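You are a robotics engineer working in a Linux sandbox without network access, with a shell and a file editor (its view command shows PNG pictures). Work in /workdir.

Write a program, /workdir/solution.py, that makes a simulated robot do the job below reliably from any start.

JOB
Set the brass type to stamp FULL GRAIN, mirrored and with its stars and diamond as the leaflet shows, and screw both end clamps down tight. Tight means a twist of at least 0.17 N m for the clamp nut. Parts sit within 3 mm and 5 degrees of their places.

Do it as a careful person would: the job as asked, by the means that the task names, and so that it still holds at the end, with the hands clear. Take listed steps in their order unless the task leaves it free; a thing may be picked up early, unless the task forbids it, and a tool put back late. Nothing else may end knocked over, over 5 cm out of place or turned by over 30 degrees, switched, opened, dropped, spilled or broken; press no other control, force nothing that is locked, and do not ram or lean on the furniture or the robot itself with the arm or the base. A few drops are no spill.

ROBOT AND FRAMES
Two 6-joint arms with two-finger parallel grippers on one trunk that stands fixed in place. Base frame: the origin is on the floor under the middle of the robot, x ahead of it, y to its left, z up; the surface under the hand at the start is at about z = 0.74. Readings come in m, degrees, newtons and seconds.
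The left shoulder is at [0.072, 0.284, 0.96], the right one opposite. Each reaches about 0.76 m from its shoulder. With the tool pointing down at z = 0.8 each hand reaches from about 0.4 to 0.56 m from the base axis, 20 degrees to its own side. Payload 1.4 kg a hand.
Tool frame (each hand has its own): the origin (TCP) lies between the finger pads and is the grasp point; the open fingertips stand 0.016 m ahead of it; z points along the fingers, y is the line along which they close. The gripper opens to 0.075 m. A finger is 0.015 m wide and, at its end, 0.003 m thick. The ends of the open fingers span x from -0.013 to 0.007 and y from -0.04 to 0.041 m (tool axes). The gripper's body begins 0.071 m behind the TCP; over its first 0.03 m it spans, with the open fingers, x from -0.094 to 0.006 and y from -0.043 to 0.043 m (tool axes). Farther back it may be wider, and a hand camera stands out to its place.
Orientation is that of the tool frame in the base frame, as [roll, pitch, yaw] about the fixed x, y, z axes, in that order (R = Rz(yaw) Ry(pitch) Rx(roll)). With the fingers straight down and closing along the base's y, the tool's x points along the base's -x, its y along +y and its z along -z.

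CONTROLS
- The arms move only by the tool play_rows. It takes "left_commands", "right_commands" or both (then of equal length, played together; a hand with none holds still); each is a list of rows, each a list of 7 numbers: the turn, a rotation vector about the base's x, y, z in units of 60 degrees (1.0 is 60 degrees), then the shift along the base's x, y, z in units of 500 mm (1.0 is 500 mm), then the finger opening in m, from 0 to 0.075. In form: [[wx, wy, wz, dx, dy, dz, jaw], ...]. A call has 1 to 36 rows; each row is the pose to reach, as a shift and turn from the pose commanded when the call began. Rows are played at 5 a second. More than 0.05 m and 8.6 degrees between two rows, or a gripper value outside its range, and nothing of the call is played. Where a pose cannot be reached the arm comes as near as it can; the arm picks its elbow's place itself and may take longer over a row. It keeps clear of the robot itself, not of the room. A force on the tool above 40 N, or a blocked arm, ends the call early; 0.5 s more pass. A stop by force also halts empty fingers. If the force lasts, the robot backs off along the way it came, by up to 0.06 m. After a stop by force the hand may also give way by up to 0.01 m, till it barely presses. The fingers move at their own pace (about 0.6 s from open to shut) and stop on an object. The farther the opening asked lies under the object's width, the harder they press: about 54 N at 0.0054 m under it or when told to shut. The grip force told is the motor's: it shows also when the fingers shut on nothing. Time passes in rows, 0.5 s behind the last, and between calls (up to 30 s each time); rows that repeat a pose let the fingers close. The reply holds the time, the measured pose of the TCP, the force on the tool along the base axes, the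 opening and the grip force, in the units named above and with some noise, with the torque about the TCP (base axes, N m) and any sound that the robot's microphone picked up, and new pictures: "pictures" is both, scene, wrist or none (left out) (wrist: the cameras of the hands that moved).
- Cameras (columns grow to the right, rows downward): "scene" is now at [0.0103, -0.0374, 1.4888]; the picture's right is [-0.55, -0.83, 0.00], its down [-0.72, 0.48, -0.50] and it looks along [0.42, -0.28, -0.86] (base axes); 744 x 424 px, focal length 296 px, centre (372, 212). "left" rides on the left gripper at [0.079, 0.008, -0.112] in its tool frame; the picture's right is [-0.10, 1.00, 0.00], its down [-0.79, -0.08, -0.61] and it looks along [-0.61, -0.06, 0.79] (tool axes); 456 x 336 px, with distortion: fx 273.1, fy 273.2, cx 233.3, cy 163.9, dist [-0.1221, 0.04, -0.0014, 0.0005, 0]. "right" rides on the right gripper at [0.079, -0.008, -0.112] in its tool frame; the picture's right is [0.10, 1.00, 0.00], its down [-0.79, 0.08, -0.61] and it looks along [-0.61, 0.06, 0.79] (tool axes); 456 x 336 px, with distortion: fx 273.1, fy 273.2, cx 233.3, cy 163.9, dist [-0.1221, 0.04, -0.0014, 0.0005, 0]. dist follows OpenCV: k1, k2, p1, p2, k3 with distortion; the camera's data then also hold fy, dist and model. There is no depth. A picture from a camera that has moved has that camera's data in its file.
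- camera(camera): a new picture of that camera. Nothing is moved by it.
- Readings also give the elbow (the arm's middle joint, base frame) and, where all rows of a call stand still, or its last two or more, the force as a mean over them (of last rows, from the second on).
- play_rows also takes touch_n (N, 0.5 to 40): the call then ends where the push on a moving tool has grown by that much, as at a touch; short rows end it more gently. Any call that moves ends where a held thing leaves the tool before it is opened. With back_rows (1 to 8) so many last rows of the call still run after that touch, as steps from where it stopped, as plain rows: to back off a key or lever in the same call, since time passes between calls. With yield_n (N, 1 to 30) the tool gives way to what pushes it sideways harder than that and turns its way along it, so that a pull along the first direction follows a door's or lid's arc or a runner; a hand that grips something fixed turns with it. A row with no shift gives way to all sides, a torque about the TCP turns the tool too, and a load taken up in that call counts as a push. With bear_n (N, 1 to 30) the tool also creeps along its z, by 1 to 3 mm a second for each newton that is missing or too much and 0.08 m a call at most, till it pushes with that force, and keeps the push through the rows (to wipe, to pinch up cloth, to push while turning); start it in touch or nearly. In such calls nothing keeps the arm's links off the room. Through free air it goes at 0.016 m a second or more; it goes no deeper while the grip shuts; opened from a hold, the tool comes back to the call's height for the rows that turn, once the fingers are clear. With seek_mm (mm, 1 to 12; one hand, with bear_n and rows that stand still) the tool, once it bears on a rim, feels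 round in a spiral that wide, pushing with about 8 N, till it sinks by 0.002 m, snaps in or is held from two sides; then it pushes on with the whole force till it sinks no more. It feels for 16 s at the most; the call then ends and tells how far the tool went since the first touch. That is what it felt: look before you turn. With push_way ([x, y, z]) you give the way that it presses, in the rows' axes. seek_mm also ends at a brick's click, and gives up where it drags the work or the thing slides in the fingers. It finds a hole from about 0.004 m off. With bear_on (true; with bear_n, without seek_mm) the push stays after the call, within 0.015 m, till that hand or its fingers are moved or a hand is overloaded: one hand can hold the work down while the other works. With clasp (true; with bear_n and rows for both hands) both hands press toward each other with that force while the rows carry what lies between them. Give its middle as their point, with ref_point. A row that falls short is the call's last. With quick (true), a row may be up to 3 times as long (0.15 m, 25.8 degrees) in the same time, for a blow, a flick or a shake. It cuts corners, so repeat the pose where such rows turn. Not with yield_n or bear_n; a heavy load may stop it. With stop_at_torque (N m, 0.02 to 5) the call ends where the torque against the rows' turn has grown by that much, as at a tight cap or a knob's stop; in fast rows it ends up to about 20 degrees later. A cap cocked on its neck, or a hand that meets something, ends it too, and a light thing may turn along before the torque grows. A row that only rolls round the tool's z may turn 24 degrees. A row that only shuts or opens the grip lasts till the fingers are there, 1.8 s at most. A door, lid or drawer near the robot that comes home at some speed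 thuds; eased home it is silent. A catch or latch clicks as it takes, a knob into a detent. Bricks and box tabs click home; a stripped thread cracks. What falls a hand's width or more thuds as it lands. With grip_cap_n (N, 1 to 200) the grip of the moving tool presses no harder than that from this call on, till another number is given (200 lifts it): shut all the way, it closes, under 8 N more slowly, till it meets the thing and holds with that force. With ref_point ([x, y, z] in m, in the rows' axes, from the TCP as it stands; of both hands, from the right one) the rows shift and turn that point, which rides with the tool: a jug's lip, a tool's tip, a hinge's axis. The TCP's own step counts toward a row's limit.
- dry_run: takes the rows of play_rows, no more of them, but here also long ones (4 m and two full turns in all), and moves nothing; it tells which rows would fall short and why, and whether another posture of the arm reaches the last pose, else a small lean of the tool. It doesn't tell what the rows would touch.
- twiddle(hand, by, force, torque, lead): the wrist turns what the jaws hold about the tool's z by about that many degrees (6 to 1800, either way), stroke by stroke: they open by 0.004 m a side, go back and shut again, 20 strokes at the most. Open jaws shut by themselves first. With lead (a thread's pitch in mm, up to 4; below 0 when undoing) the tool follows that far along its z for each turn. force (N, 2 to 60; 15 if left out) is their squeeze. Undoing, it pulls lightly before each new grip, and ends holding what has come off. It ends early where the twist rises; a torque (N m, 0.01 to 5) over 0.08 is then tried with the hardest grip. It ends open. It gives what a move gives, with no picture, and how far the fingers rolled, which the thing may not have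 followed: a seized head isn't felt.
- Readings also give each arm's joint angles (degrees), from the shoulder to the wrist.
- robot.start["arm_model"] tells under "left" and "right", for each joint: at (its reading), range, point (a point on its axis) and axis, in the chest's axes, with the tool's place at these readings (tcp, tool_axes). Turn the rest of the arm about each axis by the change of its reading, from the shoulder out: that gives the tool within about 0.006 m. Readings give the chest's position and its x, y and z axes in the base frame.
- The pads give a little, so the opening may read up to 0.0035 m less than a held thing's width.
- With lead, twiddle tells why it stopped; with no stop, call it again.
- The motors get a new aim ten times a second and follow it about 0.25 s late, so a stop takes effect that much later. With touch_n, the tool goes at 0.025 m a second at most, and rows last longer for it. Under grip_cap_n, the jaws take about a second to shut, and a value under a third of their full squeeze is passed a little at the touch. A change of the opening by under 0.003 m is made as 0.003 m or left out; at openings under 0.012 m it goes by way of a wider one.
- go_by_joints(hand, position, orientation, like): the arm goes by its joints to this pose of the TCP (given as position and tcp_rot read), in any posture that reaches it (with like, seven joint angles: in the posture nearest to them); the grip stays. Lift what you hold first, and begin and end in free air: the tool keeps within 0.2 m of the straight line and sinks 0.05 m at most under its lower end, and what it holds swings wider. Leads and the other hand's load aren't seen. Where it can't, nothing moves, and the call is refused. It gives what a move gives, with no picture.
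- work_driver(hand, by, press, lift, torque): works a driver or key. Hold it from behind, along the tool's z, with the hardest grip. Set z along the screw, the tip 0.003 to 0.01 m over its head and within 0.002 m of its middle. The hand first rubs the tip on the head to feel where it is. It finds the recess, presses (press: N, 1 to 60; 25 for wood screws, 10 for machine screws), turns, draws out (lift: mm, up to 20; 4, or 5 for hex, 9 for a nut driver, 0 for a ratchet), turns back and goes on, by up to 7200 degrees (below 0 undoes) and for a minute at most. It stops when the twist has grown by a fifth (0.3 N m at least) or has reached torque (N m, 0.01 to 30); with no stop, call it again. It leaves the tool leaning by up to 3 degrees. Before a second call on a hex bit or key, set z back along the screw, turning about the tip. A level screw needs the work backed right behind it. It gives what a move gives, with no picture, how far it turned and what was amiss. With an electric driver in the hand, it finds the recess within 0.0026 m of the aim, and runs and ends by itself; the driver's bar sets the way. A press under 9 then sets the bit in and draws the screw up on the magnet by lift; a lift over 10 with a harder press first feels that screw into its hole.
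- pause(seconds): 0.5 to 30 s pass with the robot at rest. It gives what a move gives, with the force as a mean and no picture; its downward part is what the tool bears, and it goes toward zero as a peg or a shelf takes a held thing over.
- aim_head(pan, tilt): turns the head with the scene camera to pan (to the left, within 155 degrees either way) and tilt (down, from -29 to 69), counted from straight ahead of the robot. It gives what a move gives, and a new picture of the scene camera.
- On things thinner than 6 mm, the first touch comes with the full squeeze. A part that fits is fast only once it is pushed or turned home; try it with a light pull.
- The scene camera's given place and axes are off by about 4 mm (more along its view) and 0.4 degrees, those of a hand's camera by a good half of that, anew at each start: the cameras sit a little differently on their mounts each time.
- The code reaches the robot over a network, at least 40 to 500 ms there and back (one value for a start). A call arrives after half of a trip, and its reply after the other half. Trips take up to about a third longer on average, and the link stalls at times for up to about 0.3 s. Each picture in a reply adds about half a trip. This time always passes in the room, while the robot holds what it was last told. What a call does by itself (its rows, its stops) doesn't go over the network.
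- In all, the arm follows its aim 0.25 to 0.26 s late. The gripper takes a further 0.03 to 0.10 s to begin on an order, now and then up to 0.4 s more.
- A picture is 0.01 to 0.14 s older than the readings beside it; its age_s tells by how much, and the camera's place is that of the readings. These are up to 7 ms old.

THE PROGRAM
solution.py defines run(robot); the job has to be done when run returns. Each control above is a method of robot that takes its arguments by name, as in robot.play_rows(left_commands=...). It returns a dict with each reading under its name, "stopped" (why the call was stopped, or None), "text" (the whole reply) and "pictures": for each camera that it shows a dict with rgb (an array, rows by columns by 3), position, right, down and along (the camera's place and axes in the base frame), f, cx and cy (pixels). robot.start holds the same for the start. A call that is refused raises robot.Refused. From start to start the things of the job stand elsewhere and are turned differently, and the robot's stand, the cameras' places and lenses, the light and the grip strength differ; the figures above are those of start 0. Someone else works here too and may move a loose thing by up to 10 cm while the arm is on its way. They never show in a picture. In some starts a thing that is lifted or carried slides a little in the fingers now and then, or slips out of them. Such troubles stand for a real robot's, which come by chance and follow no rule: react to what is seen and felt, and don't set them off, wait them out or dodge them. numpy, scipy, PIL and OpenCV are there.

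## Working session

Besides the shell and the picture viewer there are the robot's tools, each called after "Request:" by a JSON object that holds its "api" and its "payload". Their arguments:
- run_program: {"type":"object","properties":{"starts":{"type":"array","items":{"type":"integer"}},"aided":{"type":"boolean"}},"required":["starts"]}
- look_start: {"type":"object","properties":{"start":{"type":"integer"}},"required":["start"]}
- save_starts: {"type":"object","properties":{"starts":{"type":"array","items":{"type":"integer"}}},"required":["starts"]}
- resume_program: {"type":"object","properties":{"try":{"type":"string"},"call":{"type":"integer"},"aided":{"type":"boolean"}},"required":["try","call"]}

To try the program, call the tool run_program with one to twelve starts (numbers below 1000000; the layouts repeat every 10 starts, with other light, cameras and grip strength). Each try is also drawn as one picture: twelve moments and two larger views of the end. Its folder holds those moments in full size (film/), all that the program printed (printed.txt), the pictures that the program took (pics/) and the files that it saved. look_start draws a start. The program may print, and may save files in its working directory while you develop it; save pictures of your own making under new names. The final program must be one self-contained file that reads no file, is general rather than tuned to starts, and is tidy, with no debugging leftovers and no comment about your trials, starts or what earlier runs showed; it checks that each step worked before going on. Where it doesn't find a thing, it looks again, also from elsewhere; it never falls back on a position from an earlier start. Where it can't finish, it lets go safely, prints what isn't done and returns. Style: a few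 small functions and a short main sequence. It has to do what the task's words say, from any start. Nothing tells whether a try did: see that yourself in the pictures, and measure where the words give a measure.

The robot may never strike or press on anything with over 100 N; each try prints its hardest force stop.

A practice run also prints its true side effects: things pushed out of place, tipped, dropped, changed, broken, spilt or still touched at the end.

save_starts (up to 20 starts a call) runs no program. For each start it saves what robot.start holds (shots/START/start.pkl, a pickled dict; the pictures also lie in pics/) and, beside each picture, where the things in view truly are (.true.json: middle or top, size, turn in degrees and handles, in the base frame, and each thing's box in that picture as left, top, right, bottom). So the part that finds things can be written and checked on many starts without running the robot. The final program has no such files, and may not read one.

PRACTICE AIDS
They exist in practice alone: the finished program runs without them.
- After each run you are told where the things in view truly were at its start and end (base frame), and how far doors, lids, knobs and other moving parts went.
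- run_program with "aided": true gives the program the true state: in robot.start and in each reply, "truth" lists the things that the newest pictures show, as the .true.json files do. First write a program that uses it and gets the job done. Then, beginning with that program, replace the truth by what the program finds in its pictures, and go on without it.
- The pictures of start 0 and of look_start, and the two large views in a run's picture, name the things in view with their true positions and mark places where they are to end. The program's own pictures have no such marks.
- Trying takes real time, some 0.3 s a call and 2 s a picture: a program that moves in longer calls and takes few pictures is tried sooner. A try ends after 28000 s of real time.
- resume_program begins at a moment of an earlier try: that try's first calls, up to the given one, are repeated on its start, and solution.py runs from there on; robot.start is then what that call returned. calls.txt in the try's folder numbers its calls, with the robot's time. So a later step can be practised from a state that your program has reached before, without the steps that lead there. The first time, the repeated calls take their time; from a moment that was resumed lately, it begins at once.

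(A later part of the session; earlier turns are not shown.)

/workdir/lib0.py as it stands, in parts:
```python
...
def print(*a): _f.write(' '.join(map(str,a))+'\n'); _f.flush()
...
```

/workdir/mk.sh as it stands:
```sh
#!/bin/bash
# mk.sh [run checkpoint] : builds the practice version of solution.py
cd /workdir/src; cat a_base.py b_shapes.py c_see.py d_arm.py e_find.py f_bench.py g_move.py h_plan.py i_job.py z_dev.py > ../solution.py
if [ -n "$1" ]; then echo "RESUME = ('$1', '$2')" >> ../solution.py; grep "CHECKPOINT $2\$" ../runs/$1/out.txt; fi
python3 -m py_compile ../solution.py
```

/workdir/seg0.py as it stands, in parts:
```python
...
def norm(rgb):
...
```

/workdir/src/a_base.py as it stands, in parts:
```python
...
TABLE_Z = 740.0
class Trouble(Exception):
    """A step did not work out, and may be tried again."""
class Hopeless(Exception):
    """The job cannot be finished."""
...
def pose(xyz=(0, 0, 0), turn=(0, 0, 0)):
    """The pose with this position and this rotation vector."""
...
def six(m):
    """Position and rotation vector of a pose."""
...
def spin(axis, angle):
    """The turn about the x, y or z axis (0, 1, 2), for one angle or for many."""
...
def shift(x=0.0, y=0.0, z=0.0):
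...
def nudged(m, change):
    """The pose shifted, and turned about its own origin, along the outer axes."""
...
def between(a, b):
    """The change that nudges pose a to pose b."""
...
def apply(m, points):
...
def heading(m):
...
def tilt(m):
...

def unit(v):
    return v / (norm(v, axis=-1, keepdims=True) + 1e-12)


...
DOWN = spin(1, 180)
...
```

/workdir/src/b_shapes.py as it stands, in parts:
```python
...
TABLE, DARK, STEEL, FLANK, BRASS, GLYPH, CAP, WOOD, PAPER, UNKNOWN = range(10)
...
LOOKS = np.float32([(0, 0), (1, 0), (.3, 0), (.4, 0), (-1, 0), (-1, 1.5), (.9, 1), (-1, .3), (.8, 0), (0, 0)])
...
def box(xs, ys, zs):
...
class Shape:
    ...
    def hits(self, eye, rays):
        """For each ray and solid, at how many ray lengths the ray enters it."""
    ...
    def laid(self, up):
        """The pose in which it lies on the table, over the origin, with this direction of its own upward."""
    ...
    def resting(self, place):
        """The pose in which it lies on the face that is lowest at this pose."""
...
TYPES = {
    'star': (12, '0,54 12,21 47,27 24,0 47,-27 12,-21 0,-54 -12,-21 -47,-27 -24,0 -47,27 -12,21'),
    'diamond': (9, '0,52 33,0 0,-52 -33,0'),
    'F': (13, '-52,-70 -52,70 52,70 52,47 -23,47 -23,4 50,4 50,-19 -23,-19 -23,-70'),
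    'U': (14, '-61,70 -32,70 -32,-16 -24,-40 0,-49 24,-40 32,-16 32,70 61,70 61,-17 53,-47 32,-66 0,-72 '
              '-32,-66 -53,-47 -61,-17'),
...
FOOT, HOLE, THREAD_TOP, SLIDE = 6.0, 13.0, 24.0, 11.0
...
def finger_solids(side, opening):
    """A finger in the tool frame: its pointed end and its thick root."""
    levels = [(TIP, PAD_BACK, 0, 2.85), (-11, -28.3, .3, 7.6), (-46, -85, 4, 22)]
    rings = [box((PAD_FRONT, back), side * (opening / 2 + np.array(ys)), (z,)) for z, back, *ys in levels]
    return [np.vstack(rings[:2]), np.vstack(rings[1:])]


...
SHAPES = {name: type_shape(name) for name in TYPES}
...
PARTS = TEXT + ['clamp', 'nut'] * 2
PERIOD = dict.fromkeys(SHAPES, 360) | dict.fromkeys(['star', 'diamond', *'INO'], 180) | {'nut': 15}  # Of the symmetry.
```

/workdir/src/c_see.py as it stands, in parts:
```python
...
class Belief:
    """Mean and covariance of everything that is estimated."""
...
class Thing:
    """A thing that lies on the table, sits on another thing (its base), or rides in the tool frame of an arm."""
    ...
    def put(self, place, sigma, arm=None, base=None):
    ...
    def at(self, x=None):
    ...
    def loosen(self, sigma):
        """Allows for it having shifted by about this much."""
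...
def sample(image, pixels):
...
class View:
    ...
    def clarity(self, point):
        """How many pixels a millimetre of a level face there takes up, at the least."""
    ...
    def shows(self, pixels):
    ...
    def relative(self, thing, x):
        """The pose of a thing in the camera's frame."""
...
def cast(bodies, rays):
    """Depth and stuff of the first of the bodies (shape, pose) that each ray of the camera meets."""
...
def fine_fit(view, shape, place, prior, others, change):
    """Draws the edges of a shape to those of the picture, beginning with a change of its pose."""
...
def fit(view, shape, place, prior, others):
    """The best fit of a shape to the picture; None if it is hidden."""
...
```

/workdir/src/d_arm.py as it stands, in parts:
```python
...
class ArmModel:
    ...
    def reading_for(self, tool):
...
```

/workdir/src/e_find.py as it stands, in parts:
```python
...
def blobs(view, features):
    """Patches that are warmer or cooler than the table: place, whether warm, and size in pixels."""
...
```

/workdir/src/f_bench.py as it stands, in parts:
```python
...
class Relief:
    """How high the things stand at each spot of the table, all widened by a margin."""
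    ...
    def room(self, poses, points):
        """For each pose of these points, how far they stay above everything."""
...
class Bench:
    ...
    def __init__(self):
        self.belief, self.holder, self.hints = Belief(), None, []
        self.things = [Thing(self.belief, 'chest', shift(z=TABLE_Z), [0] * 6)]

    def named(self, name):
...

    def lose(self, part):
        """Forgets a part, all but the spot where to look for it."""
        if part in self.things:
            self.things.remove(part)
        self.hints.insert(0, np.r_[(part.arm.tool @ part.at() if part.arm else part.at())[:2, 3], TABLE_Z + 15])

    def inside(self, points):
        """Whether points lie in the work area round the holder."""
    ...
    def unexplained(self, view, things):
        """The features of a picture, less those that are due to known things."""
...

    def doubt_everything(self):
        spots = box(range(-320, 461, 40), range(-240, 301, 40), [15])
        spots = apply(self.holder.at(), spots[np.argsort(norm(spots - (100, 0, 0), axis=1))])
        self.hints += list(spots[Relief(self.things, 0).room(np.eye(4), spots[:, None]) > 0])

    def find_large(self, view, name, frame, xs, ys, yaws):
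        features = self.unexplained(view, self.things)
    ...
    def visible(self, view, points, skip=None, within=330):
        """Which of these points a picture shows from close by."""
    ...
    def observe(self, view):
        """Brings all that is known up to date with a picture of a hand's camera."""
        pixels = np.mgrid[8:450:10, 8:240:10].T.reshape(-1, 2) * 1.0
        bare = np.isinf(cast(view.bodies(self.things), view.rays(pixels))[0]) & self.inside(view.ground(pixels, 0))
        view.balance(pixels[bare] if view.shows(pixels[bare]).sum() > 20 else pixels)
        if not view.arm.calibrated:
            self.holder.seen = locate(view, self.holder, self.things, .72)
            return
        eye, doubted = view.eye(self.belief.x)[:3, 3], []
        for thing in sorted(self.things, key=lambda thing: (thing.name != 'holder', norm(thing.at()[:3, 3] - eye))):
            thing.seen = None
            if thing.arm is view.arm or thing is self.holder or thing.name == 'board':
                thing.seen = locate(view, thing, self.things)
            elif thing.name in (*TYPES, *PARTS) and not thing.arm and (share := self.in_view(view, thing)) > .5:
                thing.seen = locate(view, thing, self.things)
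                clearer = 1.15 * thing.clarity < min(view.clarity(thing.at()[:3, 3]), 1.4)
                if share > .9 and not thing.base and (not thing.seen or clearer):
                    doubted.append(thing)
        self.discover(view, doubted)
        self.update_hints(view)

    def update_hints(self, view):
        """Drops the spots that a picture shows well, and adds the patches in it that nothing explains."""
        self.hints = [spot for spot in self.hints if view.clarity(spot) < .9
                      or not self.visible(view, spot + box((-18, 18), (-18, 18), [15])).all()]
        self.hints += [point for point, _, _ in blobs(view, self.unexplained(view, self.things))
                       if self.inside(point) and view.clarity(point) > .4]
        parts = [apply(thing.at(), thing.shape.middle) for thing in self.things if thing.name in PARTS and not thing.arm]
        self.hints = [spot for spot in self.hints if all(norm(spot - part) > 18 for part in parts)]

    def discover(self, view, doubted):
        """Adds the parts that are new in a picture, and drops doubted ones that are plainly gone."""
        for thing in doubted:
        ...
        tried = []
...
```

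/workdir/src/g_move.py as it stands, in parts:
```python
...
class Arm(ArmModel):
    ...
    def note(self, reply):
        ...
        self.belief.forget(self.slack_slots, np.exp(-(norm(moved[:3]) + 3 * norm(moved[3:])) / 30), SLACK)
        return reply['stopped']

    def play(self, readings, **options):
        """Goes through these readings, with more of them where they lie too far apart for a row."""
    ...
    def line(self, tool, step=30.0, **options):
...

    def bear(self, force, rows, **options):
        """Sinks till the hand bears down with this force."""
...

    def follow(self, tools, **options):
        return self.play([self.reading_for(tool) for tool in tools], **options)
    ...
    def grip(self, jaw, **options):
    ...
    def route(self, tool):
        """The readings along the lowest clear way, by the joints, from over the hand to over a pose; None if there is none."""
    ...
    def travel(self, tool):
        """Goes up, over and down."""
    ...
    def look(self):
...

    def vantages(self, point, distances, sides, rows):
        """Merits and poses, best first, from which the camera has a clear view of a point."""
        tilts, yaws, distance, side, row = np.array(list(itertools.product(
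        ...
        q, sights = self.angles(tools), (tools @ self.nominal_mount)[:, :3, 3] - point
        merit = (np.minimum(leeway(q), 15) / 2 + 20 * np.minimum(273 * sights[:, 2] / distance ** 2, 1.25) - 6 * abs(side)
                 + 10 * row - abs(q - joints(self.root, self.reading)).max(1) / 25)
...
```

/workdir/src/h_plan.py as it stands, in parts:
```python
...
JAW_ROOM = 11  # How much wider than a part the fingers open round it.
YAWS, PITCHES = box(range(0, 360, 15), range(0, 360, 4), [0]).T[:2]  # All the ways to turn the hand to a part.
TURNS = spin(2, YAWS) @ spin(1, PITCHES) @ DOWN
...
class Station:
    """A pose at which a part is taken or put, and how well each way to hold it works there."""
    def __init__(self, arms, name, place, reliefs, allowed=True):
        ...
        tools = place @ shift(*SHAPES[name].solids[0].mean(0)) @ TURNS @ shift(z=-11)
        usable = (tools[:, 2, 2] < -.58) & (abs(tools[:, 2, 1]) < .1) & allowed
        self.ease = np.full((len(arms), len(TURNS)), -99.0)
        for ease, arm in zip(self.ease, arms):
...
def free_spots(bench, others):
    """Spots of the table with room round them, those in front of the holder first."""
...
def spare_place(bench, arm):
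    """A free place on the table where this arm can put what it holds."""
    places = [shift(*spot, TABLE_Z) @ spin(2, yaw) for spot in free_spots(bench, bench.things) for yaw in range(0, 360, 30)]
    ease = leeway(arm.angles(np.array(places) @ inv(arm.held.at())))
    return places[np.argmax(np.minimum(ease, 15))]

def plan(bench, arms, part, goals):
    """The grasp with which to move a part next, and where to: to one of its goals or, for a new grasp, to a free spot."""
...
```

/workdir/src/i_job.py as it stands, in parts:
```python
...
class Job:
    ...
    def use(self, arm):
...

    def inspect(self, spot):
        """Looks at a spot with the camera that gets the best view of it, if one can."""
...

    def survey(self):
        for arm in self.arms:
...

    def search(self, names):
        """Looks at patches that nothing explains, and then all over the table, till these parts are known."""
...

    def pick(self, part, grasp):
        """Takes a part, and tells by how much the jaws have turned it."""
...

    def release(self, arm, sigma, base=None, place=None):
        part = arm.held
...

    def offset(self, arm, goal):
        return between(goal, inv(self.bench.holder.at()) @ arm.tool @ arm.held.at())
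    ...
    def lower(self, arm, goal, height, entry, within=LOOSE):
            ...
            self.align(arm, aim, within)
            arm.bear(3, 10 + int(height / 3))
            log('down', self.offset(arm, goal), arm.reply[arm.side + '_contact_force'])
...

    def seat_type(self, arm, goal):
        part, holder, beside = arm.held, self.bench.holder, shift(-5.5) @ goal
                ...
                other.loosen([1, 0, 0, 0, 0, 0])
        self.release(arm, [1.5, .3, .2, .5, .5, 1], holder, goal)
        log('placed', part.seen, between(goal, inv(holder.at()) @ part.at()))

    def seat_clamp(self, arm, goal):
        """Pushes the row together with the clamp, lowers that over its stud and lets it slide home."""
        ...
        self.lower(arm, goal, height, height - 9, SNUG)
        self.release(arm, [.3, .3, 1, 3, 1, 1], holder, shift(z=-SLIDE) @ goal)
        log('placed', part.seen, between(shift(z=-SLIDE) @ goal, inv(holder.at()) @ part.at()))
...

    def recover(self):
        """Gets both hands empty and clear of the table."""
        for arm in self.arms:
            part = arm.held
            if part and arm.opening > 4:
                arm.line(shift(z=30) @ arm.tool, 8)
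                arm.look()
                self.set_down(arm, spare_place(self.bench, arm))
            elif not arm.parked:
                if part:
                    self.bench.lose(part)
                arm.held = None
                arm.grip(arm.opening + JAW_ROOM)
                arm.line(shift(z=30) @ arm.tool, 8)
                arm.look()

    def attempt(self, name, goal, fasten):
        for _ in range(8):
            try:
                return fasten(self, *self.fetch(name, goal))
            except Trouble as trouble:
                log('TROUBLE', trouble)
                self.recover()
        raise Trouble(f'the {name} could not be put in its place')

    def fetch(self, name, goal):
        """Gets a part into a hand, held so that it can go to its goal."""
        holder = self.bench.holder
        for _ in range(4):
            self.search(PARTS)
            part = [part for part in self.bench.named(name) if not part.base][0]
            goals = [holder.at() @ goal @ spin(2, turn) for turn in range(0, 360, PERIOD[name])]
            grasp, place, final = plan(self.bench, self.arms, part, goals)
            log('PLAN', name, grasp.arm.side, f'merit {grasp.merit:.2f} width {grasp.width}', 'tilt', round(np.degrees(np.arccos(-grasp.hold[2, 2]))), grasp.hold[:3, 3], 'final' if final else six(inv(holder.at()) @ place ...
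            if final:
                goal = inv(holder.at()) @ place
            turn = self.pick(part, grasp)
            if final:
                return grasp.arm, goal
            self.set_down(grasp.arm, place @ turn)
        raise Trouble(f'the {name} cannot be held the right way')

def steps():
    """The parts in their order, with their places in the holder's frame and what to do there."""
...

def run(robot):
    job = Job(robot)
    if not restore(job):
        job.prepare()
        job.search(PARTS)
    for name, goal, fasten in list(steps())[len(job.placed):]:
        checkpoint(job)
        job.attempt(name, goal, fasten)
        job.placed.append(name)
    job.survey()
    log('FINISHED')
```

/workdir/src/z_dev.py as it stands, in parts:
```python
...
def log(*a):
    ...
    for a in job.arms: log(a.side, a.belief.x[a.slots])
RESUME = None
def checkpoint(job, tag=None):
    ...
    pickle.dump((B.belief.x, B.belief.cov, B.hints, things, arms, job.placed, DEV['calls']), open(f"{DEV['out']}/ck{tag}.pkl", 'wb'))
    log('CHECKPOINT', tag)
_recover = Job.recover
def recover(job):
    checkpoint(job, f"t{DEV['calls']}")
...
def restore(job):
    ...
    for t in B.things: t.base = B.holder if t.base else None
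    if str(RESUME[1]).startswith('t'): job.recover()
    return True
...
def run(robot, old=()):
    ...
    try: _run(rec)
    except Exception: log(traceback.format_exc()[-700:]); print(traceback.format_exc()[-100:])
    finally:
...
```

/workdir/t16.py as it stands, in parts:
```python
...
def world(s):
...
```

View /workdir/v/a.png

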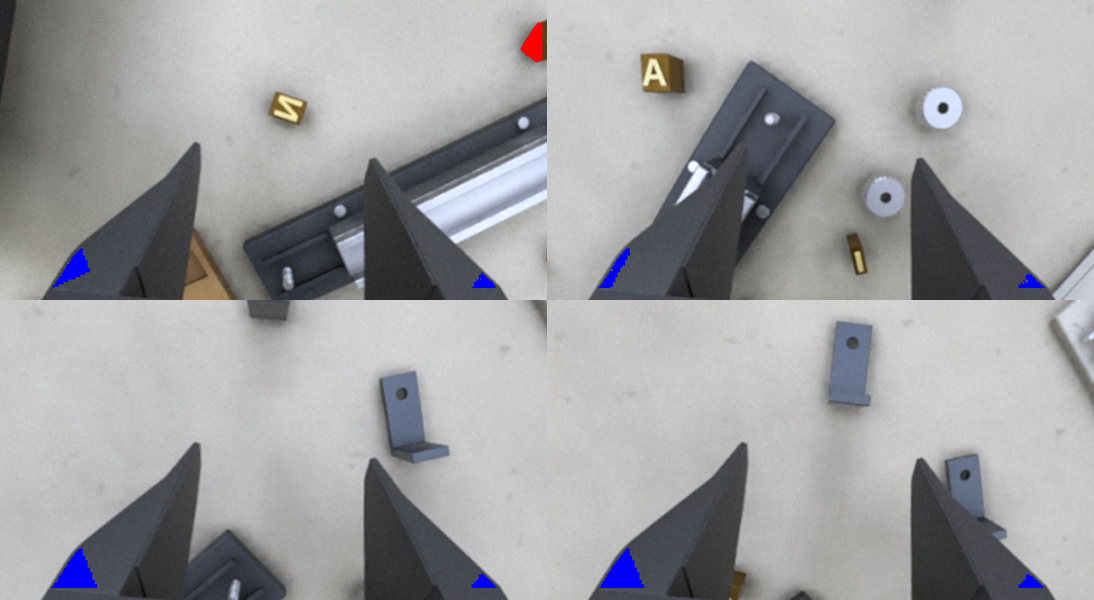

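```bash
cd /workdir; cat > ed.py <<'E'
def sub(f, a, b, n=1):
    s=open('/workdir/src/'+f).read(); assert s.count(a)>=1, (f,a); open('/workdir/src/'+f,'w').write(s.replace(a,b) if n==0 else s.replace(a,b,n))
def cut(f, a, b, new):
    s=open('/workdir/src/'+f).read(); i=s.index(a); j=s.index(b,i) if b else len(s); open('/workdir/src/'+f,'w').write(s[:i]+new+s[j:])
E
cat > src/f_fallen.py <<'E'

# ---------------------------------------------------------------- fallen parts

Sight = namedtuple('Sight', 'view eye tinted bodies')  # A picture as it was understood when it was taken.


def is_warm(name):
    return name in TYPES


def sight(bench, view, warm):
    tint = bench.unexplained(view, bench.things)[..., 0]
    return Sight(view, view.eye(bench.belief.x), np.float32(tint < -.8 if warm else tint > .35), view.bodies(bench.things))


def triangulate(sights, spot):
    """The point near a spot that has the tint in all pictures."""
    points = box(spot[0] + np.arange(-45, 46, 3), spot[1] + np.arange(-45, 46, 3), TABLE_Z + np.arange(4, 70, 3))
    votes = sum(sample(cv2.GaussianBlur(tinted, (0, 0), 6), view.pixels(apply(inv(eye), points))) for view, eye, tinted, _ in sights)
    return points[votes.argmax()]


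def silhouette(seen, shape, middle):
    """Rays round a point, with +1 for those that have the tint and -1 for those that would have it if they met the part."""
    view, eye, tinted, bodies = seen
    centre = apply(inv(eye), middle)
    steps = np.linspace(-1, 1, 30) * (shape.radius + 5)
    rays = (centre + box(steps, steps, [0])) / centre[2]
    depth, stuff = cast(bodies, rays)
    pixels = view.pixels(rays)
    clear = view.shows(pixels) & (depth > centre[2]) & (LOOKS[stuff, 0] * LOOKS[shape.stuff[0], 0] <= 0) & (stuff != UNKNOWN)
    return eye[:3, 3], rays[clear] @ eye[:3, :3].T, 2 * sample(tinted, pixels)[clear] - 1


def fit_silhouettes(sights, shape, middle):
    """The pose in which a shape best covers the tinted pixels of all pictures, and how well, from 0 to 1."""
    outlines, chance = [silhouette(seen, shape, middle) for seen in sights], np.random.default_rng(0)

    def cover(place):
        place = place @ shift(*-shape.middle)
        return sum(marks @ np.isfinite(shape.hits(apply(inv(place), eye), rays @ place[:3, :3]).min(1)) for eye, rays, marks in outlines)
    places = [pose(middle, turn) for turn in Rotation.random(600, chance).as_rotvec(degrees=True)]
    for step in np.geomspace(3, .25, 10):
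        best = sorted(places, key=cover)[-int(4 + 8 * step):]
        places = best + [nudged(best[k % len(best)], chance.normal(size=6) * step * (1, 1, 1, 4, 4, 4)) for k in range(200)]
    place = max(places, key=cover)
    return place @ shift(*-shape.middle), cover(place) / (1 + sum(marks[marks > 0].sum() for *_, marks in outlines))


def agreement(sights, shape, place):
    """How well the edges of a shape at this pose, and above all those of its sign, agree with the pictures."""
    fits = [fine_fit(view, shape, inv(eye) @ place, np.diag(np.square([.7, .7, .7, 2, 2, 2])), bodies, np.zeros(6))
            for view, eye, _, bodies in sights]
    return sum(found.sign + 20 * found.share for found in fits)


def fallen_pose(sights, name, spot):
    """The pose of a part that lies anyhow near a spot, and how well it fits."""
    shape = SHAPES[name]
    place, cover = fit_silhouettes(sights, shape, triangulate(sights, spot))
    if is_warm(name):
        turns = Rotation.create_group('O').as_rotvec(degrees=True)
        place = max((place @ pose(shape.middle, turn) @ shift(*-shape.middle) for turn in turns),
                    key=lambda one: agreement(sights, shape, one))
    if name == 'nut':
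        place = place @ spin(2, heading(inv(place) @ spin(1, -90)))
    flat = shape.resting(place)
    flat = shift(*apply(place, shape.middle)[:2]) @ spin(2, heading(place @ inv(flat))) @ flat
    lean = between(place @ shift(*shape.middle), flat @ shift(*shape.middle))
    return cover, flat if norm(lean[:3]) < 3 and norm(lean[3:]) < 13 else place
E
sed -i 's/f_bench.py g_move.py/f_bench.py f_fallen.py g_move.py/' mk.sh
python3 - <<'E'
from ed import *
sub('b_shapes.py','(-46, -85, 4, 22)]\n    rings','(-60, -107, 5.5, 28)]\n    rings')
# moving
sub('g_move.py','''        return reply['stopped']
''','''        if self.held and self.opening < 1.5:
            self.bench.lose(self.held)
            self.held = None
            raise Trouble('the part slipped out of the fingers')
        return reply['stopped']
''')
cut('g_move.py','    def bear(self','    def follow','''    def bear(self, depth):
        """Sinks by up to this depth, till the hand bears down lightly."""
        way = unit(between(self.reading, self.reading_for(shift(z=-10) @ self.tool))[:3])
        if self.play([self.reading] * int(depth + 5), bear_n=3, push_way=way.tolist()):
            raise Trouble('the hand was stopped')

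''')
sub('g_move.py','''    def vantages(self, point, distances, sides, rows):
        """Merits and poses, best first, from which the camera has a clear view of a point."""''',
'''    def vantages(self, point, distances, sides, rows, face=(0, 0, 1)):
        """Merits and poses, best first, from which the camera has a clear view of a face at a point."""''')
sub('g_move.py','273 * sights[:, 2] / distance','273 * (sights @ face) / distance')
# planning
sub('h_plan.py','''        usable = (tools[:, 2, 2] < -.58) & (abs(tools[:, 2, 1]) < .1) & allowed
''','''        usable = (tools[:, 2, 2] < -.58) & (abs(tools[:, 2, 1]) < .6) & allowed
        if tilt(place) > UPRIGHT and name != 'nut':
            usable &= YAWS % 90 == 0
''')
sub('h_plan.py','''YAWS, PITCHES =''','''UPRIGHT = 8  # A part that leans by more has to be stood up first.
YAWS, PITCHES =''')
sub('h_plan.py','''    places = [shift(*spot, TABLE_Z) @ spin(2, yaw) for spot in free_spots(bench, bench.things) for yaw in range(0, 360, 30)]
''','''    lying = arm.held.shape.resting(arm.tool @ arm.held.at())
    places = [shift(*spot) @ spin(2, yaw) @ lying for spot in free_spots(bench, bench.things) for yaw in range(0, 360, 30)]
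''')
cut('h_plan.py','def plan(bench',None,'''def plan(bench, arms, part, goals, allowed=True):
    """The next move of a part, if any: the grasp, where to, and whether that is one of its goals or a spot for a new grasp."""
    others = [thing for thing in bench.things if thing is not part]
    loose, close = ([Relief(others, margin) for margin in margins] for margins in ((2.5, 6), (.6, 2)))
    here, lying = Station(arms, part.name, part.at(), loose), part.shape.resting(part.at())
    ends = [Station(arms, part.name, goal, close, allowed) for goal in goals]
    least, choice = -2, None
    for end in ends:
        if grasp := best_grasp(arms, here, end, least):
            least, choice = grasp.merit, (grasp, end.place, True)
    least += .35
    for spot in free_spots(bench, others):
        if least > .7 - .5 * (tilt(lying) > UPRIGHT):
            break
        for yaw in range(0, 360 if tilt(lying) > UPRIGHT else PERIOD[part.name], 15):
            stage = Station(arms, part.name, shift(*spot) @ spin(2, yaw) @ lying, loose)
            first = best_grasp(arms, here, stage, least)
            for second in filter(None, (first and best_grasp(arms, end, stage, least) for end in ends)):
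                if min(first.merit, second.merit) > least:
                    least, choice = min(first.merit, second.merit) + .05, (first, stage.place, False)
    return choice


def plan_righting(bench, arms, part):
    """The next move of a fallen part: it is put down so near to upright, or else to its side, that it tips there."""
    spots = free_spots(bench, [thing for thing in bench.things if thing is not part])[:2]
    for lean in 12, 70, 102:
        if 0 < tilt(part.at()) - lean + 4 < 95:
            leaning = [part.shape.laid((spin(2, side) @ spin(1, lean))[:3, 2]) for side in range(0, 360, 90)]
            goals = [shift(*spot) @ spin(2, yaw) @ one for spot in spots for yaw in range(0, 360, 30) for one in leaning]
            if choice := plan(bench, arms, part, goals):
                return *choice[:2], False
''')
E
cat t18.py | head -40
```

```text
from t16 import *
from multiprocessing import Pool
cv2.setNumThreads(1)
def one(s):
    B,arms=world(s); H=B.holder.at(); o=[]; T0=time.time(); u=77.5
    jobs=[]
    for n in TEXT: w=TYPES[n][0]; jobs.append((n,H@shift(u-w/2,0,FLOOR))); u-=w
    jobs+=[('clamp',H@spin(2,a)@shift(STUD-HOLE+.7,0,BASE_TOP)) for a in(0,180)]+[('nut',H@spin(2,a)@shift(STUD,0,BASE_TOP+FOOT+8)) for a in(0,180)]
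    done=[]
    for n,G in jobs:
        t=[x for x in B.named(n) if x not in done][0]; txt=n+':'
        for k in range(3):
            try: g,P,fin=plan(B,arms,t,[G@spin(2,a) for a in range(0,360,PERIOD[n])])
            except Trouble: txt+='FAIL'; break
            sk=(heading(g.hold@DOWN@spin(2,90))+45)%90-45
            txt+=f"{g.arm.side[0]}{tilt(P@g.hold)}"+(f"s{sk:.0f}" if abs(sk)>1 and n!='nut' else '')+f"({g.merit:.1f})"; t.put(P,[0]*6)
            if fin: break
        t.put(G,[0]*6); done.append(t); o.append(txt)
    return f'{s} {time.time()-T0:.0f}s '+' '.join(o)
if __name__=='__main__':
    for r in Pool(2).imap(one,[int(a) for a in sys.argv[1:]] or range(10)): print(r,flush=True)
```

```bash
cd /workdir; python3 - <<'E'
from ed import *
sub('g_move.py','[self.reading] * int(depth + 5)','[self.reading] * int(min(depth + 8, 36))')
sub('f_bench.py','''        self.belief, self.holder, self.hints = Belief(), None, []
''','''        self.belief, self.holder, self.hints, self.patches = Belief(), None, [], []
''')
sub('f_bench.py','''    def lose(self, part):''','''    def missing(self):
        return {name for name in PARTS if len(self.named(name)) < PARTS.count(name)}

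    def lose(self, part):''')
sub('f_bench.py','''    def doubt_everything(self):
''','''    def doubt_everything(self):
        """Forgets the types of which there seem to be too many, and notes the whole table as worth a look."""
        for thing in [thing for name in TYPES if len(self.named(name)) > PARTS.count(name) for thing in self.named(name)]:
            if not thing.base:
                self.lose(thing)
''')
sub('f_bench.py','''            if thing.arm is view.arm or thing is self.holder or thing.name == 'board':
''','''            if thing.arm is view.arm:
                self.allow_slide(view, thing)
            if thing.arm is view.arm or thing is self.holder or thing.name == 'board':
''')
cut('f_bench.py','    def update_hints','    def discover','''    def allow_slide(self, view, part):
        """Allows for a held part having slid in the fingers, if that explains the picture much better."""
        axes, slide = np.kron(np.eye(2), inv(view.arm.nominal_mount)[:3, :3]), np.array([3, .2, 3, .5, 7, .5])
        still, slid = (fit(view, part.shape, view.relative(part, self.belief.x), axes * sigma ** 2 @ axes.T, view.bodies(self.things, part))
                       for sigma in (np.full(6, .3), slide))
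        if still and slid.share > max(still.share + .1, .6):
            log('slid', still.share, slid.share, axes.T @ slid.change)
            part.loosen(slide)

    def update_hints(self, view):
        """Drops the spots that a picture shows well, and adds the patches in it that nothing explains."""
        self.patches = [(point, warm) for point, warm, _ in blobs(view, self.unexplained(view, self.things))
                        if self.inside(point) and view.clarity(point) > .4]
        unseen = [spot for spot in self.hints if view.clarity(spot) < .9
                  or not self.visible(view, spot + box((-18, 18), (-18, 18), [15])).all()]
        parts = [apply(thing.at(), thing.shape.middle) for thing in self.things if thing.name in PARTS and not thing.arm]
        self.hints = [point for point, _ in self.patches if far(point, parts)] + [spot for spot in unseen if far(spot, parts)]

''')
sub('a_base.py','''def unit(v):''','''def far(point, others):
    return all(norm(point - other) > 18 for other in others)


def unit(v):''')
cut('i_job.py','    def inspect(self','    def survey','''    def inspect(self, spot, face=(0, 0, 1)):
        """Looks at a spot with the camera that gets the best view of it, if one can."""
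        options = [(merit - 3 * arm.parked, arm, tool) for arm in self.arms if arm.calibrated
                   for merit, tool in arm.vantages(spot, (170, 210, 260), (-.35, 0, .35), (-.25, -.4), face)[:3]]
        for _, arm, tool in sorted(options, key=lambda option: -option[0]):
            if arm.route(tool) is not None:
                self.use(arm).travel(tool)
                return arm.look()

    def examine(self, view, spot, warm):
        """Looks at a patch from all round, to find out whether a missing part has fallen there, and how."""
        bench, sights = self.bench, [sight(self.bench, view, warm)]
        for side in range(0, 360, 90):
            if bench.missing() and (view := self.inspect(spot, .75 * (spin(2, side) @ spin(1, 60))[:3, 2])):
                sights.append(sight(bench, view, warm))
        names = [name for name in sorted(bench.missing()) if is_warm(name) == warm]
        if len(sights) > 2 and 0 < len(names) < 3:
            cover, place, name = max(((*fallen_pose(sights, name, spot), name) for name in names), key=lambda found: found[0])
            log('FALLEN', name, cover, place[:3, 3], place[2, :3], heading(place))
            if cover > .65 and far(place[:3, 3], [thing.at()[:3, 3] for thing in bench.named(name)]):
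                bench.things.append(Thing(bench.belief, name, place, [2, 2, .1, .05, .05, 3]))

''')
cut('i_job.py','    def search(self','    def pick','''    def search(self):
        """Looks at patches that nothing explains, and then all over the table, till all parts are known."""
        bench = self.bench
        for more in None, self.survey, bench.doubt_everything:
            aimed, examined = [], []
            if more and bench.missing():
                more()
            while bench.missing() and (fresh := [spot for spot in bench.hints if far(spot, aimed)]):
                aimed.append(fresh[0])
                view = self.inspect(fresh[0])
                for point, warm in bench.patches if view else ():
                    if norm(point - fresh[0]) < 45 and warm in map(is_warm, bench.missing()) and far(point, examined):
                        examined.append(point)
                        self.examine(view, point, warm)
        if bench.missing():
            raise Hopeless(f'{", ".join(sorted(bench.missing()))} not found')

''')
cut('i_job.py','    def release(self','    def offset','''    def release(self, arm, place, sigma, base=None):
        part, arm.held = arm.held, None
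        if tilt(place) > UPRIGHT:
            self.bench.lose(part)
        part.put(place, sigma, base=base)
        arm.grip(arm.opening + JAW_ROOM)
        arm.line(shift(z=30) @ arm.tool, 8)
        arm.look()

    def set_down(self, arm, place):
        part = arm.held
        arm.travel(shift(z=30) @ place @ inv(part.at()))
        arm.look()
        arm.line(shift(z=8) @ place @ inv(part.at()), 8)
        arm.bear(6)
        log('set down', between(place, arm.tool @ part.at()))
        self.release(arm, place, [3, 3, .1, .05, .05, 2 * (part.name != 'nut')])

''')
sub('i_job.py','arm.bear(3, 10 + int(height / 3))','arm.bear(height)')
sub('i_job.py','self.release(arm, [1.5, .3, .2, .5, .5, 1], holder, goal)','self.release(arm, goal, [1.5, .3, .2, .5, .5, 1], holder)')
sub('i_job.py','''        log('placed', part.seen, between(goal, inv(holder.at()) @ part.at()))
''','''        log('placed', part.seen, between(goal, inv(holder.at()) @ part.at()))
        self.confirm(part)
''')
sub('i_job.py','self.release(arm, [.3, .3, 1, 3, 1, 1], holder, shift(z=-SLIDE) @ goal)','self.release(arm, shift(z=-SLIDE) @ goal, [.3, .3, 1, 3, 1, 1], holder)')
sub('i_job.py','''    def seat_type(self''','''    def confirm(self, part):
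        """Makes sure that a part is to be seen where it was put."""
        for lean in 0, 30, -30:
            if not part.seen:
                self.inspect(apply(part.at(), part.shape.middle), (self.bench.holder.at() @ spin(0, lean))[:3, 2])
        if not part.seen:
            self.bench.lose(part)
            raise Trouble(f'the {part.name} is not in its place')

    def seat_type(self''')
cut('i_job.py','    def recover(self','def steps','''    def recover(self):
        """Gets both hands empty and clear of the table."""
        for arm in self.arms:
            if not arm.parked:
                arm.grip(0 if arm.held else arm.opening + JAW_ROOM, grip_cap_n=200)
                arm.line(shift(z=30) @ arm.tool, 8)
                arm.look()
            if arm.held:
                self.set_down(arm, spare_place(self.bench, arm))

    def attempt(self, action):
        """Does a step, and begins it anew after a mishap."""
        for again in range(8):
            try:
                if again:
                    self.recover()
                return action()
            except (Trouble, self.robot.Refused) as trouble:
                log('TROUBLE', trouble)
                reason = trouble
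        raise Hopeless(reason)

    def fetch(self, name, goal):
        """Gets a part into a hand, held so that it can go to its goal."""
        bench, square = self.bench, PITCHES == 0 if name == 'nut' else YAWS % 180 == 0
        for _ in range(6):
            self.search()
            part, holder = [part for part in bench.named(name) if not part.base][0], bench.holder.at()
            goals = [holder @ goal @ spin(2, turn) for turn in range(0, 360, PERIOD[name])]
            move = plan_righting(bench, self.arms, part) if tilt(part.at()) > UPRIGHT else plan(bench, self.arms, part, goals, square)
            if not move:
                bench.lose(part)
                raise Trouble(f'no hand can move the {name}')
            grasp, place, final = move
            log('PLAN', name, grasp.arm.side, f'merit {grasp.merit:.2f} width {grasp.width}', 'tilt', round(tilt(part.at() @ grasp.hold @ DOWN)), round(tilt(place @ grasp.hold @ DOWN)), grasp.hold[:3, 3], 'final' if final else six(inv(holder) @ place))
            turn = self.pick(part, grasp)
            if final:
                return grasp.arm, inv(holder) @ place
            self.set_down(grasp.arm, place @ turn if tilt(place) < UPRIGHT else place)
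        raise Trouble(f'the {name} cannot be held the right way')


''')
cut('i_job.py','def run(robot)',None,'''def run(robot):
    job = Job(robot)
    if not restore(job):
        job.attempt(job.prepare)
    for name, goal, fasten in list(steps())[len(job.placed):]:
        checkpoint(job)
        job.attempt(lambda: fasten(job, *job.fetch(name, goal)))
        job.placed.append(name)
    job.survey()
    log('FINISHED')
''')
sub('z_dev.py',"    log('CHECKPOINT', tag)\n","    log('CHECKPOINT', tag)\n    if tag == STOP: raise Hopeless('stop')\n")
sub('z_dev.py',"RESUME = None","RESUME = STOP = None")
sub('z_dev.py',"    if str(RESUME[1]).startswith('t'): job.recover()","    if str(RESUME[1]).startswith('t'): _recover(job)")
E
cat > mk.sh <<'E'
#!/bin/bash
# [STOP=n] mk.sh [run checkpoint] : builds the practice version of solution.py
cd /workdir/src; cat a_base.py b_shapes.py c_see.py d_arm.py e_find.py f_bench.py f_fallen.py g_move.py h_plan.py i_job.py z_dev.py > ../solution.py
if [ -n "$1" ]; then echo "RESUME = ('$1', '$2')" >> ../solution.py; grep "CHECKPOINT $2\$" ../runs/$1/out.txt; fi
if [ -n "$STOP" ]; then echo "STOP = $STOP" >> ../solution.py; fi
python3 -m py_compile ../solution.py
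E
STOP=1 ./mk.sh 031_start0 t112; cat t16.py | head -30
```

```text
[112] CHECKPOINT t112
from dev import *
import json,glob,time,sys
S=load('a_base','b_shapes','c_see','d_arm','e_find','f_bench','g_move','h_plan'); globals().update({k:v for k,v in vars(S).items() if k[0]!='_'})
def tname(n): return {'end clamp': 'clamp', 'clamp nut': 'nut', 'star type': 'star', 'diamond type': 'diamond'}.get(n, n[7].upper() if n.startswith('letter') else n)
HP={0:(430,-308,-135),1:(468,29,-90),2:(471,-19,-90),3:(521,33,-90),4:(396,-272,-135),5:(470,29,-90),6:(472,34,-90),7:(480,34,-90),8:(472,35,-90),9:(480,32,-90)}
BD={0:(245,30,0),4:(258,10,2),7:(287,50,0)}
LF={0:(17,240,-1),1:(0,232,4),2:(0,234,-3),3:(-43,254,.6),4:(-68,234,3),5:(65,214,7.6),6:(6,217,-1.5),7:(26,219,1),8:(7,245,-1.4),9:(60,227,2)}
def world(s):
    B=Bench(); H=shift(*HP[s][:2],740)@spin(2,HP[s][2]); add=lambda n,P:B.things.append(Thing(B.belief,n,P,[0]*6))
    add('holder',H); B.holder=B.things[-1]; add('surroundings',H)
    for n,p in(('board',BD.get(s,(245,30,0))),('leaflet',LF[s])): add(n,H@shift(*p[:2])@spin(2,p[2]))
    T={}
    for r in pickle.load(open(f'runs/008_start{s}/log.pkl','rb')):
        for t in r.get('truth') or (): T[t['name'],tuple(t['centre'])]=t
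    for t in T.values():
        if t['foot_top_z'][0]<.745 and tname(t['name']) in SHAPES: add(tname(t['name']),shift(t['centre'][0]*1000,t['centre'][1]*1000,740)@spin(2,t['yaw']))
    class R: start=pickle.load(open(f'shots/{s}/start.pkl','rb'))
    return B,[Arm(R,B,h) for h in('right','left')]
def tilt(T): return round(np.degrees(np.arctan2(-T[2,0],-T[2,2])))
if __name__=='__main__':
  for s in range(10):
    B,arms=world(s); t0=time.time(); o=[]
    for t in B.things[5:]:
        others=[x for x in B.things if x is not t]
        g=best(grasps(arms,t.name,[(t.at(),(Relief(others,2.5),Relief(others,6)))]))
        if g.merit<1.35: o.append(f"{t.name}{np.int32(t.at()[:2,3])}:{g.merit:.2f}"+(f"/{g.arm.side[0]}{tilt(t.at()@g.hold)}" if g.arm else ''))
    print(s,len(B.things)-5,f'{time.time()-t0:.0f}s',*o)
```

```bash
cd /workdir; sed -i 's/^def tilt(T)/def tilt0(T)/' t16.py; cat > t27.py <<'E'
from t16 import *
from multiprocessing import Pool
cv2.setNumThreads(1)
def one(a):
    s,name,up,seed=a
    rng=np.random.default_rng(seed); B,arms=world(s); H=B.holder.at(); T0=time.time()
    B.things=[t for k,t in enumerate(B.things) if k<5 or rng.random()<.6]
    R=Relief(B.things,20)
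    while True:
        p=apply(H,np.array([rng.uniform(-150,150),rng.uniform(-130,100),0]))
        if R.room(shift(*p),np.zeros((1,3)))==0: break
    sh=SHAPES[name]; t=Thing(B.belief,name,shift(*p[:2])@spin(2,rng.uniform(0,360))@sh.resting(sh.laid(np.array(up,float))),[0]*6); B.things.append(t); txt=''
    for k in range(5):
        if tilt(t.at())<8: break
        m=plan_righting(B,arms,t)
        if not m: txt+=' FAIL'; break
        g,P,_=m; tl=lambda T:round(np.sign(-T[2,0])*tilt(T@DOWN))
        txt+=f" {g.arm.side[0]}[{tl(t.at()@g.hold)},{tl(P@g.hold)}]->{tilt(P):.0f}({g.merit:.1f})"
        flat=sh.resting(P); flat=shift(*apply(P,sh.middle)[:2])@spin(2,heading(P@inv(flat)))@flat
        if name=='nut': flat=flat@spin(2,heading(inv(flat)@spin(1,-90)))
        t.put(flat,[0]*6)
    return f'{s} {name} {up} {time.time()-T0:.0f}s'+txt
jobs=[(k%10,n,u,k) for k,(n,u) in enumerate([(n,u) for n in('I','diamond','star','R') for u in((1,0,0),(-1,0,0),(0,1,0),(0,0,-1))]+[('clamp',u) for u in((1,0,0),(0,1,0),(0,-1,0),(-.5,0,-.85))]+[('nut',u) for u in((1,0,0),(1,0,0),(0,0,-1))])]
if __name__=='__main__':
    for r in Pool(2).imap(one,jobs): print(r,flush=True)
E
time python3 t27.py
```

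```text
0 I (1, 0, 0) 4s r[2,2]->90(0.6) r[-34,44]->12(0.2)
1 I (-1, 0, 0) 5s l[6,6]->90(0.5) l[-34,44]->12(0.2)
2 I (0, 1, 0) 1s r[34,-44]->12(0.4)
3 I (0, 0, -1) 2s r[40,-38]->102(0.8) r[-30,48]->12(0.1)
4 diamond (1, 0, 0) 5s r[2,2]->90(0.6) r[-34,44]->12(0.3)
5 diamond (-1, 0, 0) 6s l[-10,-10]->90(0.6) l[-34,44]->12(0.3)
6 diamond (0, 1, 0) 1s r[38,-40]->12(0.8)
7 diamond (0, 0, -1) 1s l[40,-38]->102(0.9) l[34,-44]->12(-0.1)
8 star (1, 0, 0) 4s r[2,2]->90(1.0) l[-34,44]->12(0.8)
9 star (-1, 0, 0) 5s l[14,14]->90(1.0) r[-34,44]->12(0.8)
0 star (0, 1, 0) 1s r[38,-40]->12(0.8)
1 star (0, 0, -1) 3s r[-40,38]->102(0.8) r[2,2]->90(1.1) l[38,-40]->12(0.8)
2 R (1, 0, 0) 1s r[46,-32]->12(0.5)
3 R (-1, 0, 0) 0s r[42,-36]->12(0.8)
4 R (0, 1, 0) 2s r[-14,-14]->90(0.9) r[38,-40]->12(0.8)
5 R (0, 0, -1) 2s r[40,-38]->102(0.9) r[34,-44]->12(0.0)
6 clamp (1, 0, 0) 2s FAIL
7 clamp (0, 1, 0) 1s l[-38,40]->12(0.9)
8 clamp (0, -1, 0) 1s r[38,-40]->12(0.9)
9 clamp (-0.5, 0, -0.85) 1s r[37,-42]->70(0.8) r[30,-48]->12(0.0)
0 nut (1, 0, 0) 5s r[4,4]->90(1.1) r[38,-40]->12(0.9)
1 nut (1, 0, 0) 9s l[22,22]->90(0.7) l[-38,40]->12(0.9)
2 nut (0, 0, -1) 3s l[-36,42]->102(0.8) r[38,-40]->12(0.9)
real	0m33.979s
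user	1m4.243s
sys	0m0.513s
```

Request:
{"api": "resume_program", "payload": {"try": "031_start0", "call": 112, "aided": true}}

```text
start 0: the program ran to its end; ended at 283 s after 39 calls; force stops 0; side effects: none; picture: runs/032_start0/film.png
truly, at the start (base frame, m): star type middle [0.466, -0.489, 0.752], turned 50.0 degrees; letter f type middle [0.455, -0.358, 0.752], turned -21.0 degrees; letter u type middle [0.447, -0.411, 0.752], turned 26.0 degrees; letter l type middle [0.528, -0.453, 0.752], turned 178.0 degrees; diamond type middle [0.567, -0.426, 0.752], turned 19.0 degrees; letter g type middle [0.512, -0.384, 0.752], turned 122.0 degrees; letter a type middle [0.45, -0.192, 0.752], turned -11.0 degrees; letter i type middle [0.541, -0.32, 0.752], turned 4.0 degrees; letter n type middle [0.305, -0.292, 0.752], turned 91.0 degrees; star type middle [0.391, -0.585, 0.752], turned 142.0 degrees; end clamp middle [0.519, -0.038, 0.757], turned 89.0 degrees; end clamp middle [0.606, -0.112, 0.757], turned 107.0 degrees; clamp nut middle [0.602, -0.238, 0.751], turned 23.0 degrees; clamp nut middle [0.563, -0.283, 0.751], turned 113.0 degrees; letter o type middle [0.25, -0.44, 0.761], turned -135.0 degrees; letter e type middle [0.338, -0.528, 0.761], turned -135.0 degrees
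truly, at the end (base frame, m): star type middle [0.343, -0.282, 0.746], turned -144.0 degrees; letter f type middle [0.455, -0.358, 0.752], turned -21.0 degrees; letter u type middle [0.447, -0.411, 0.752], turned 26.0 degrees; letter l type middle [0.528, -0.453, 0.752], turned 178.0 degrees; letter l type middle [0.186, -0.658, 0.752], turned 84.0 degrees; diamond type middle [0.567, -0.426, 0.752], turned 19.0 degrees; letter g type middle [0.512, -0.384, 0.752], turned 122.0 degrees; letter a type middle [0.45, -0.192, 0.752], turned -11.0 degrees; letter i type middle [0.541, -0.32, 0.752], turned 4.0 degrees; letter n type middle [0.305, -0.292, 0.752], turned 91.0 degrees; star type middle [0.375, -0.361, 0.786], turned -135.0 degrees; end clamp middle [0.519, -0.038, 0.757], turned 89.0 degrees; end clamp middle [0.606, -0.112, 0.757], turned 107.0 degrees; clamp nut middle [0.602, -0.238, 0.751], turned 23.0 degrees; clamp nut middle [0.563, -0.283, 0.751], turned 113.0 degrees; letter o type middle [0.25, -0.44, 0.761], turned -135.0 degrees
= STOP: raise Hopeless('stop')
                    ^^^^^^^^^^^^^^^^^^^^^^
<run_path>.Hopeless: stop
```

```bash
cd /workdir; cut -c1-170 runs/032_start0/out.txt | head -40; python3 mont.py v/a.png 2 0.6 $(ls runs/032_start0/o0*.jpg | head -8)
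```

```text
[115] look right 1.0s holder
[115] CHECKPOINT 0
[117] look right 1.0s holder
[119] look right 1.1s holder
[123] look right 1.4s holder
[125] look right 1.4s holder
[127] look right 1.0s holder
[127] FALLEN star 0.9690785 [ 346.6  -273.96  746.  ] [1. 0. 0.] 150.2020038862134
[127] PLAN star right merit 1.00 width 20 tilt 8 8 [ 1.65 -0.   29.6 ] final
[129] look right 0.3s 
[131] look right 0.8s 
[134] look right 0.3s 
[135] grip error [ 0.37  0.7   0.62 -0.14 -0.03 -0.06] opening 18.9 20 0
[137] look right 0.3s star*(14.5,1.8,0.9,y0,t0/0)
[137] in hand True [ 0.08 -0.01 -0.23 -0.04  0.18  0.03]
[140] look right 0.5s holder star*(12.7,2.3,0.1,y-0,t0/1)
[142] look right 0.6s holder star*(12.5,2.2,0.4,y-0,t0/0)
[142] align [-0.9   1.98  4.74  0.19  0.33  0.38]
[144] look right 0.6s holder star*(12.7,2.4,-0.5,y0,t0/0)
[144] align [ 0.33  0.52  0.9   0.05  0.08 -0.02]
[145] down [ 0.53  0.07 -0.37 -0.09  0.    0.03] [-2.2, 2.1, 5.5]
[145] slide [-4.97  0.07 -0.37 -0.09  0.    0.03] [-2.2, 2.1, 5.5]
[146] slide [-3.96  0.39  0.1   0.07  0.41 -0.18] [1.9, 1.1, 3.3]
[147] slide [-3.47  0.72 -0.01  0.15  0.9  -0.08] [2.8, 2.5, 4.9]
[148] slide [0.44 0.73 0.35 0.07 0.79 0.03] [3.2, 0.7, 1.7]
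[151] look right 0.7s holder
[151] placed True [-0.6   0.33  0.05  0.01  0.24  0.5 ]
[151] CHECKPOINT 1
[151] Traceback (most recent call last):
  File "solution.py", line 1644, in run
    try: _run(rec)
         ~~~~^^^^^
  File "solution.py", line 1546, in run
    checkpoint(job)
    ~~~~~~~~~~^^^^^
  File "solution.py", line 1619, in checkpoint
    if tag == STOP: raise Hopeless('stop')
                    ^^^^^^^^^^^^^^^^^^^^^^
<run_path>.Hopeless: stop
```

View /workdir/v/a.png

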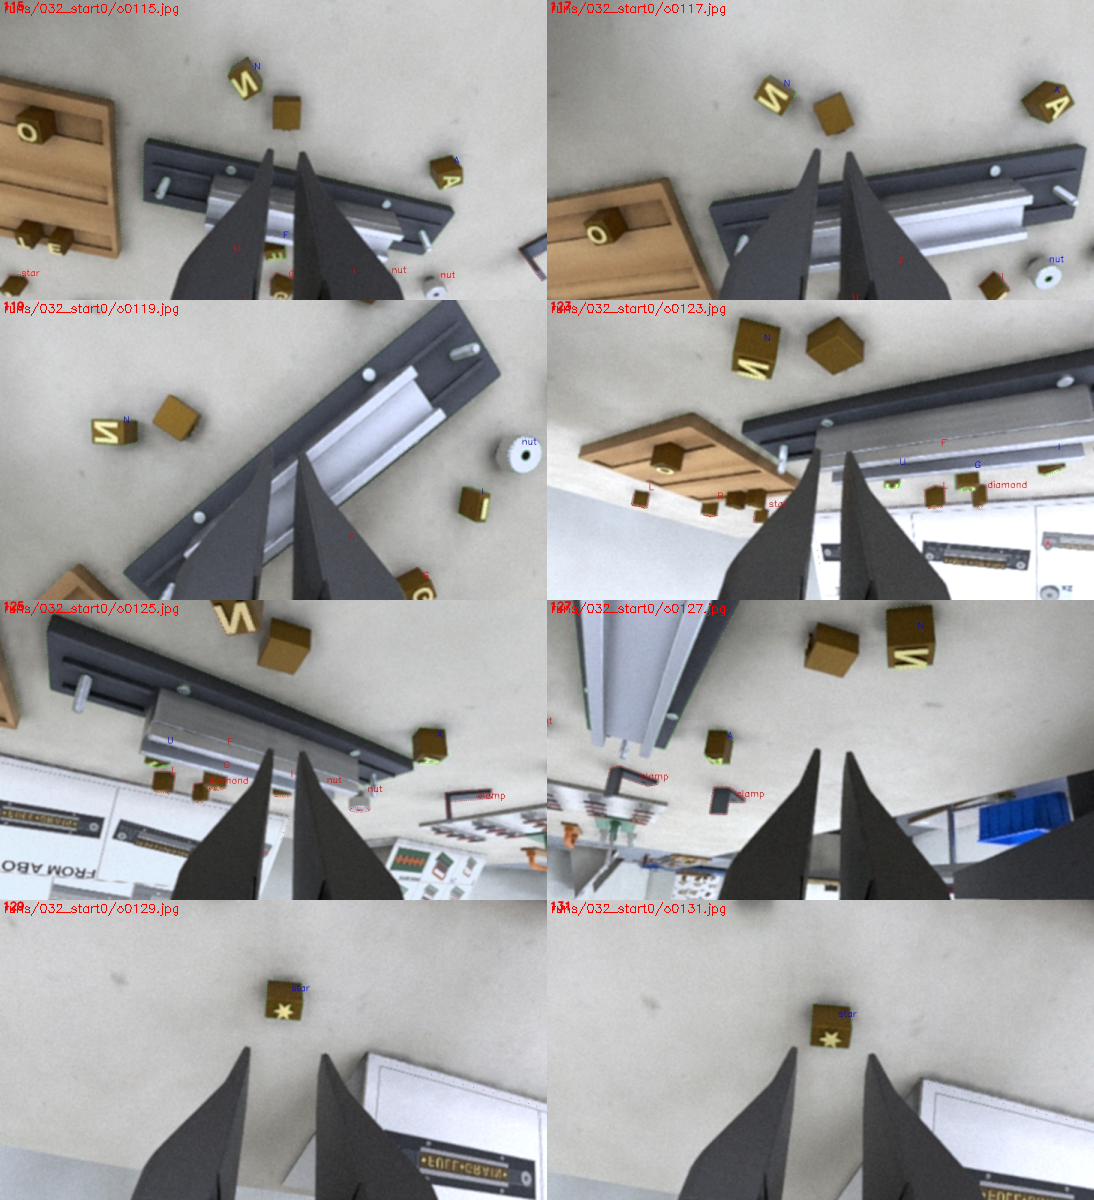

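```bash
cd /workdir; python3 - <<'E'
from ed import *
sub('i_job.py','''            part, holder = [part for part in bench.named(name) if not part.base][0], bench.holder.at()
''','''            part = max((part for part in bench.named(name) if not part.base), key=lambda part: tilt(part.at()) > UPRIGHT)
            holder = bench.holder.at()
''')
sub('z_dev.py',"    except Exception: log(","    except Hopeless as e: log('HOPELESS', e); print('HOPELESS', e)\n    except Exception: log(")
E
STOP=1 ./mk.sh 031_start0 t112
```

```text
[112] CHECKPOINT t112
```

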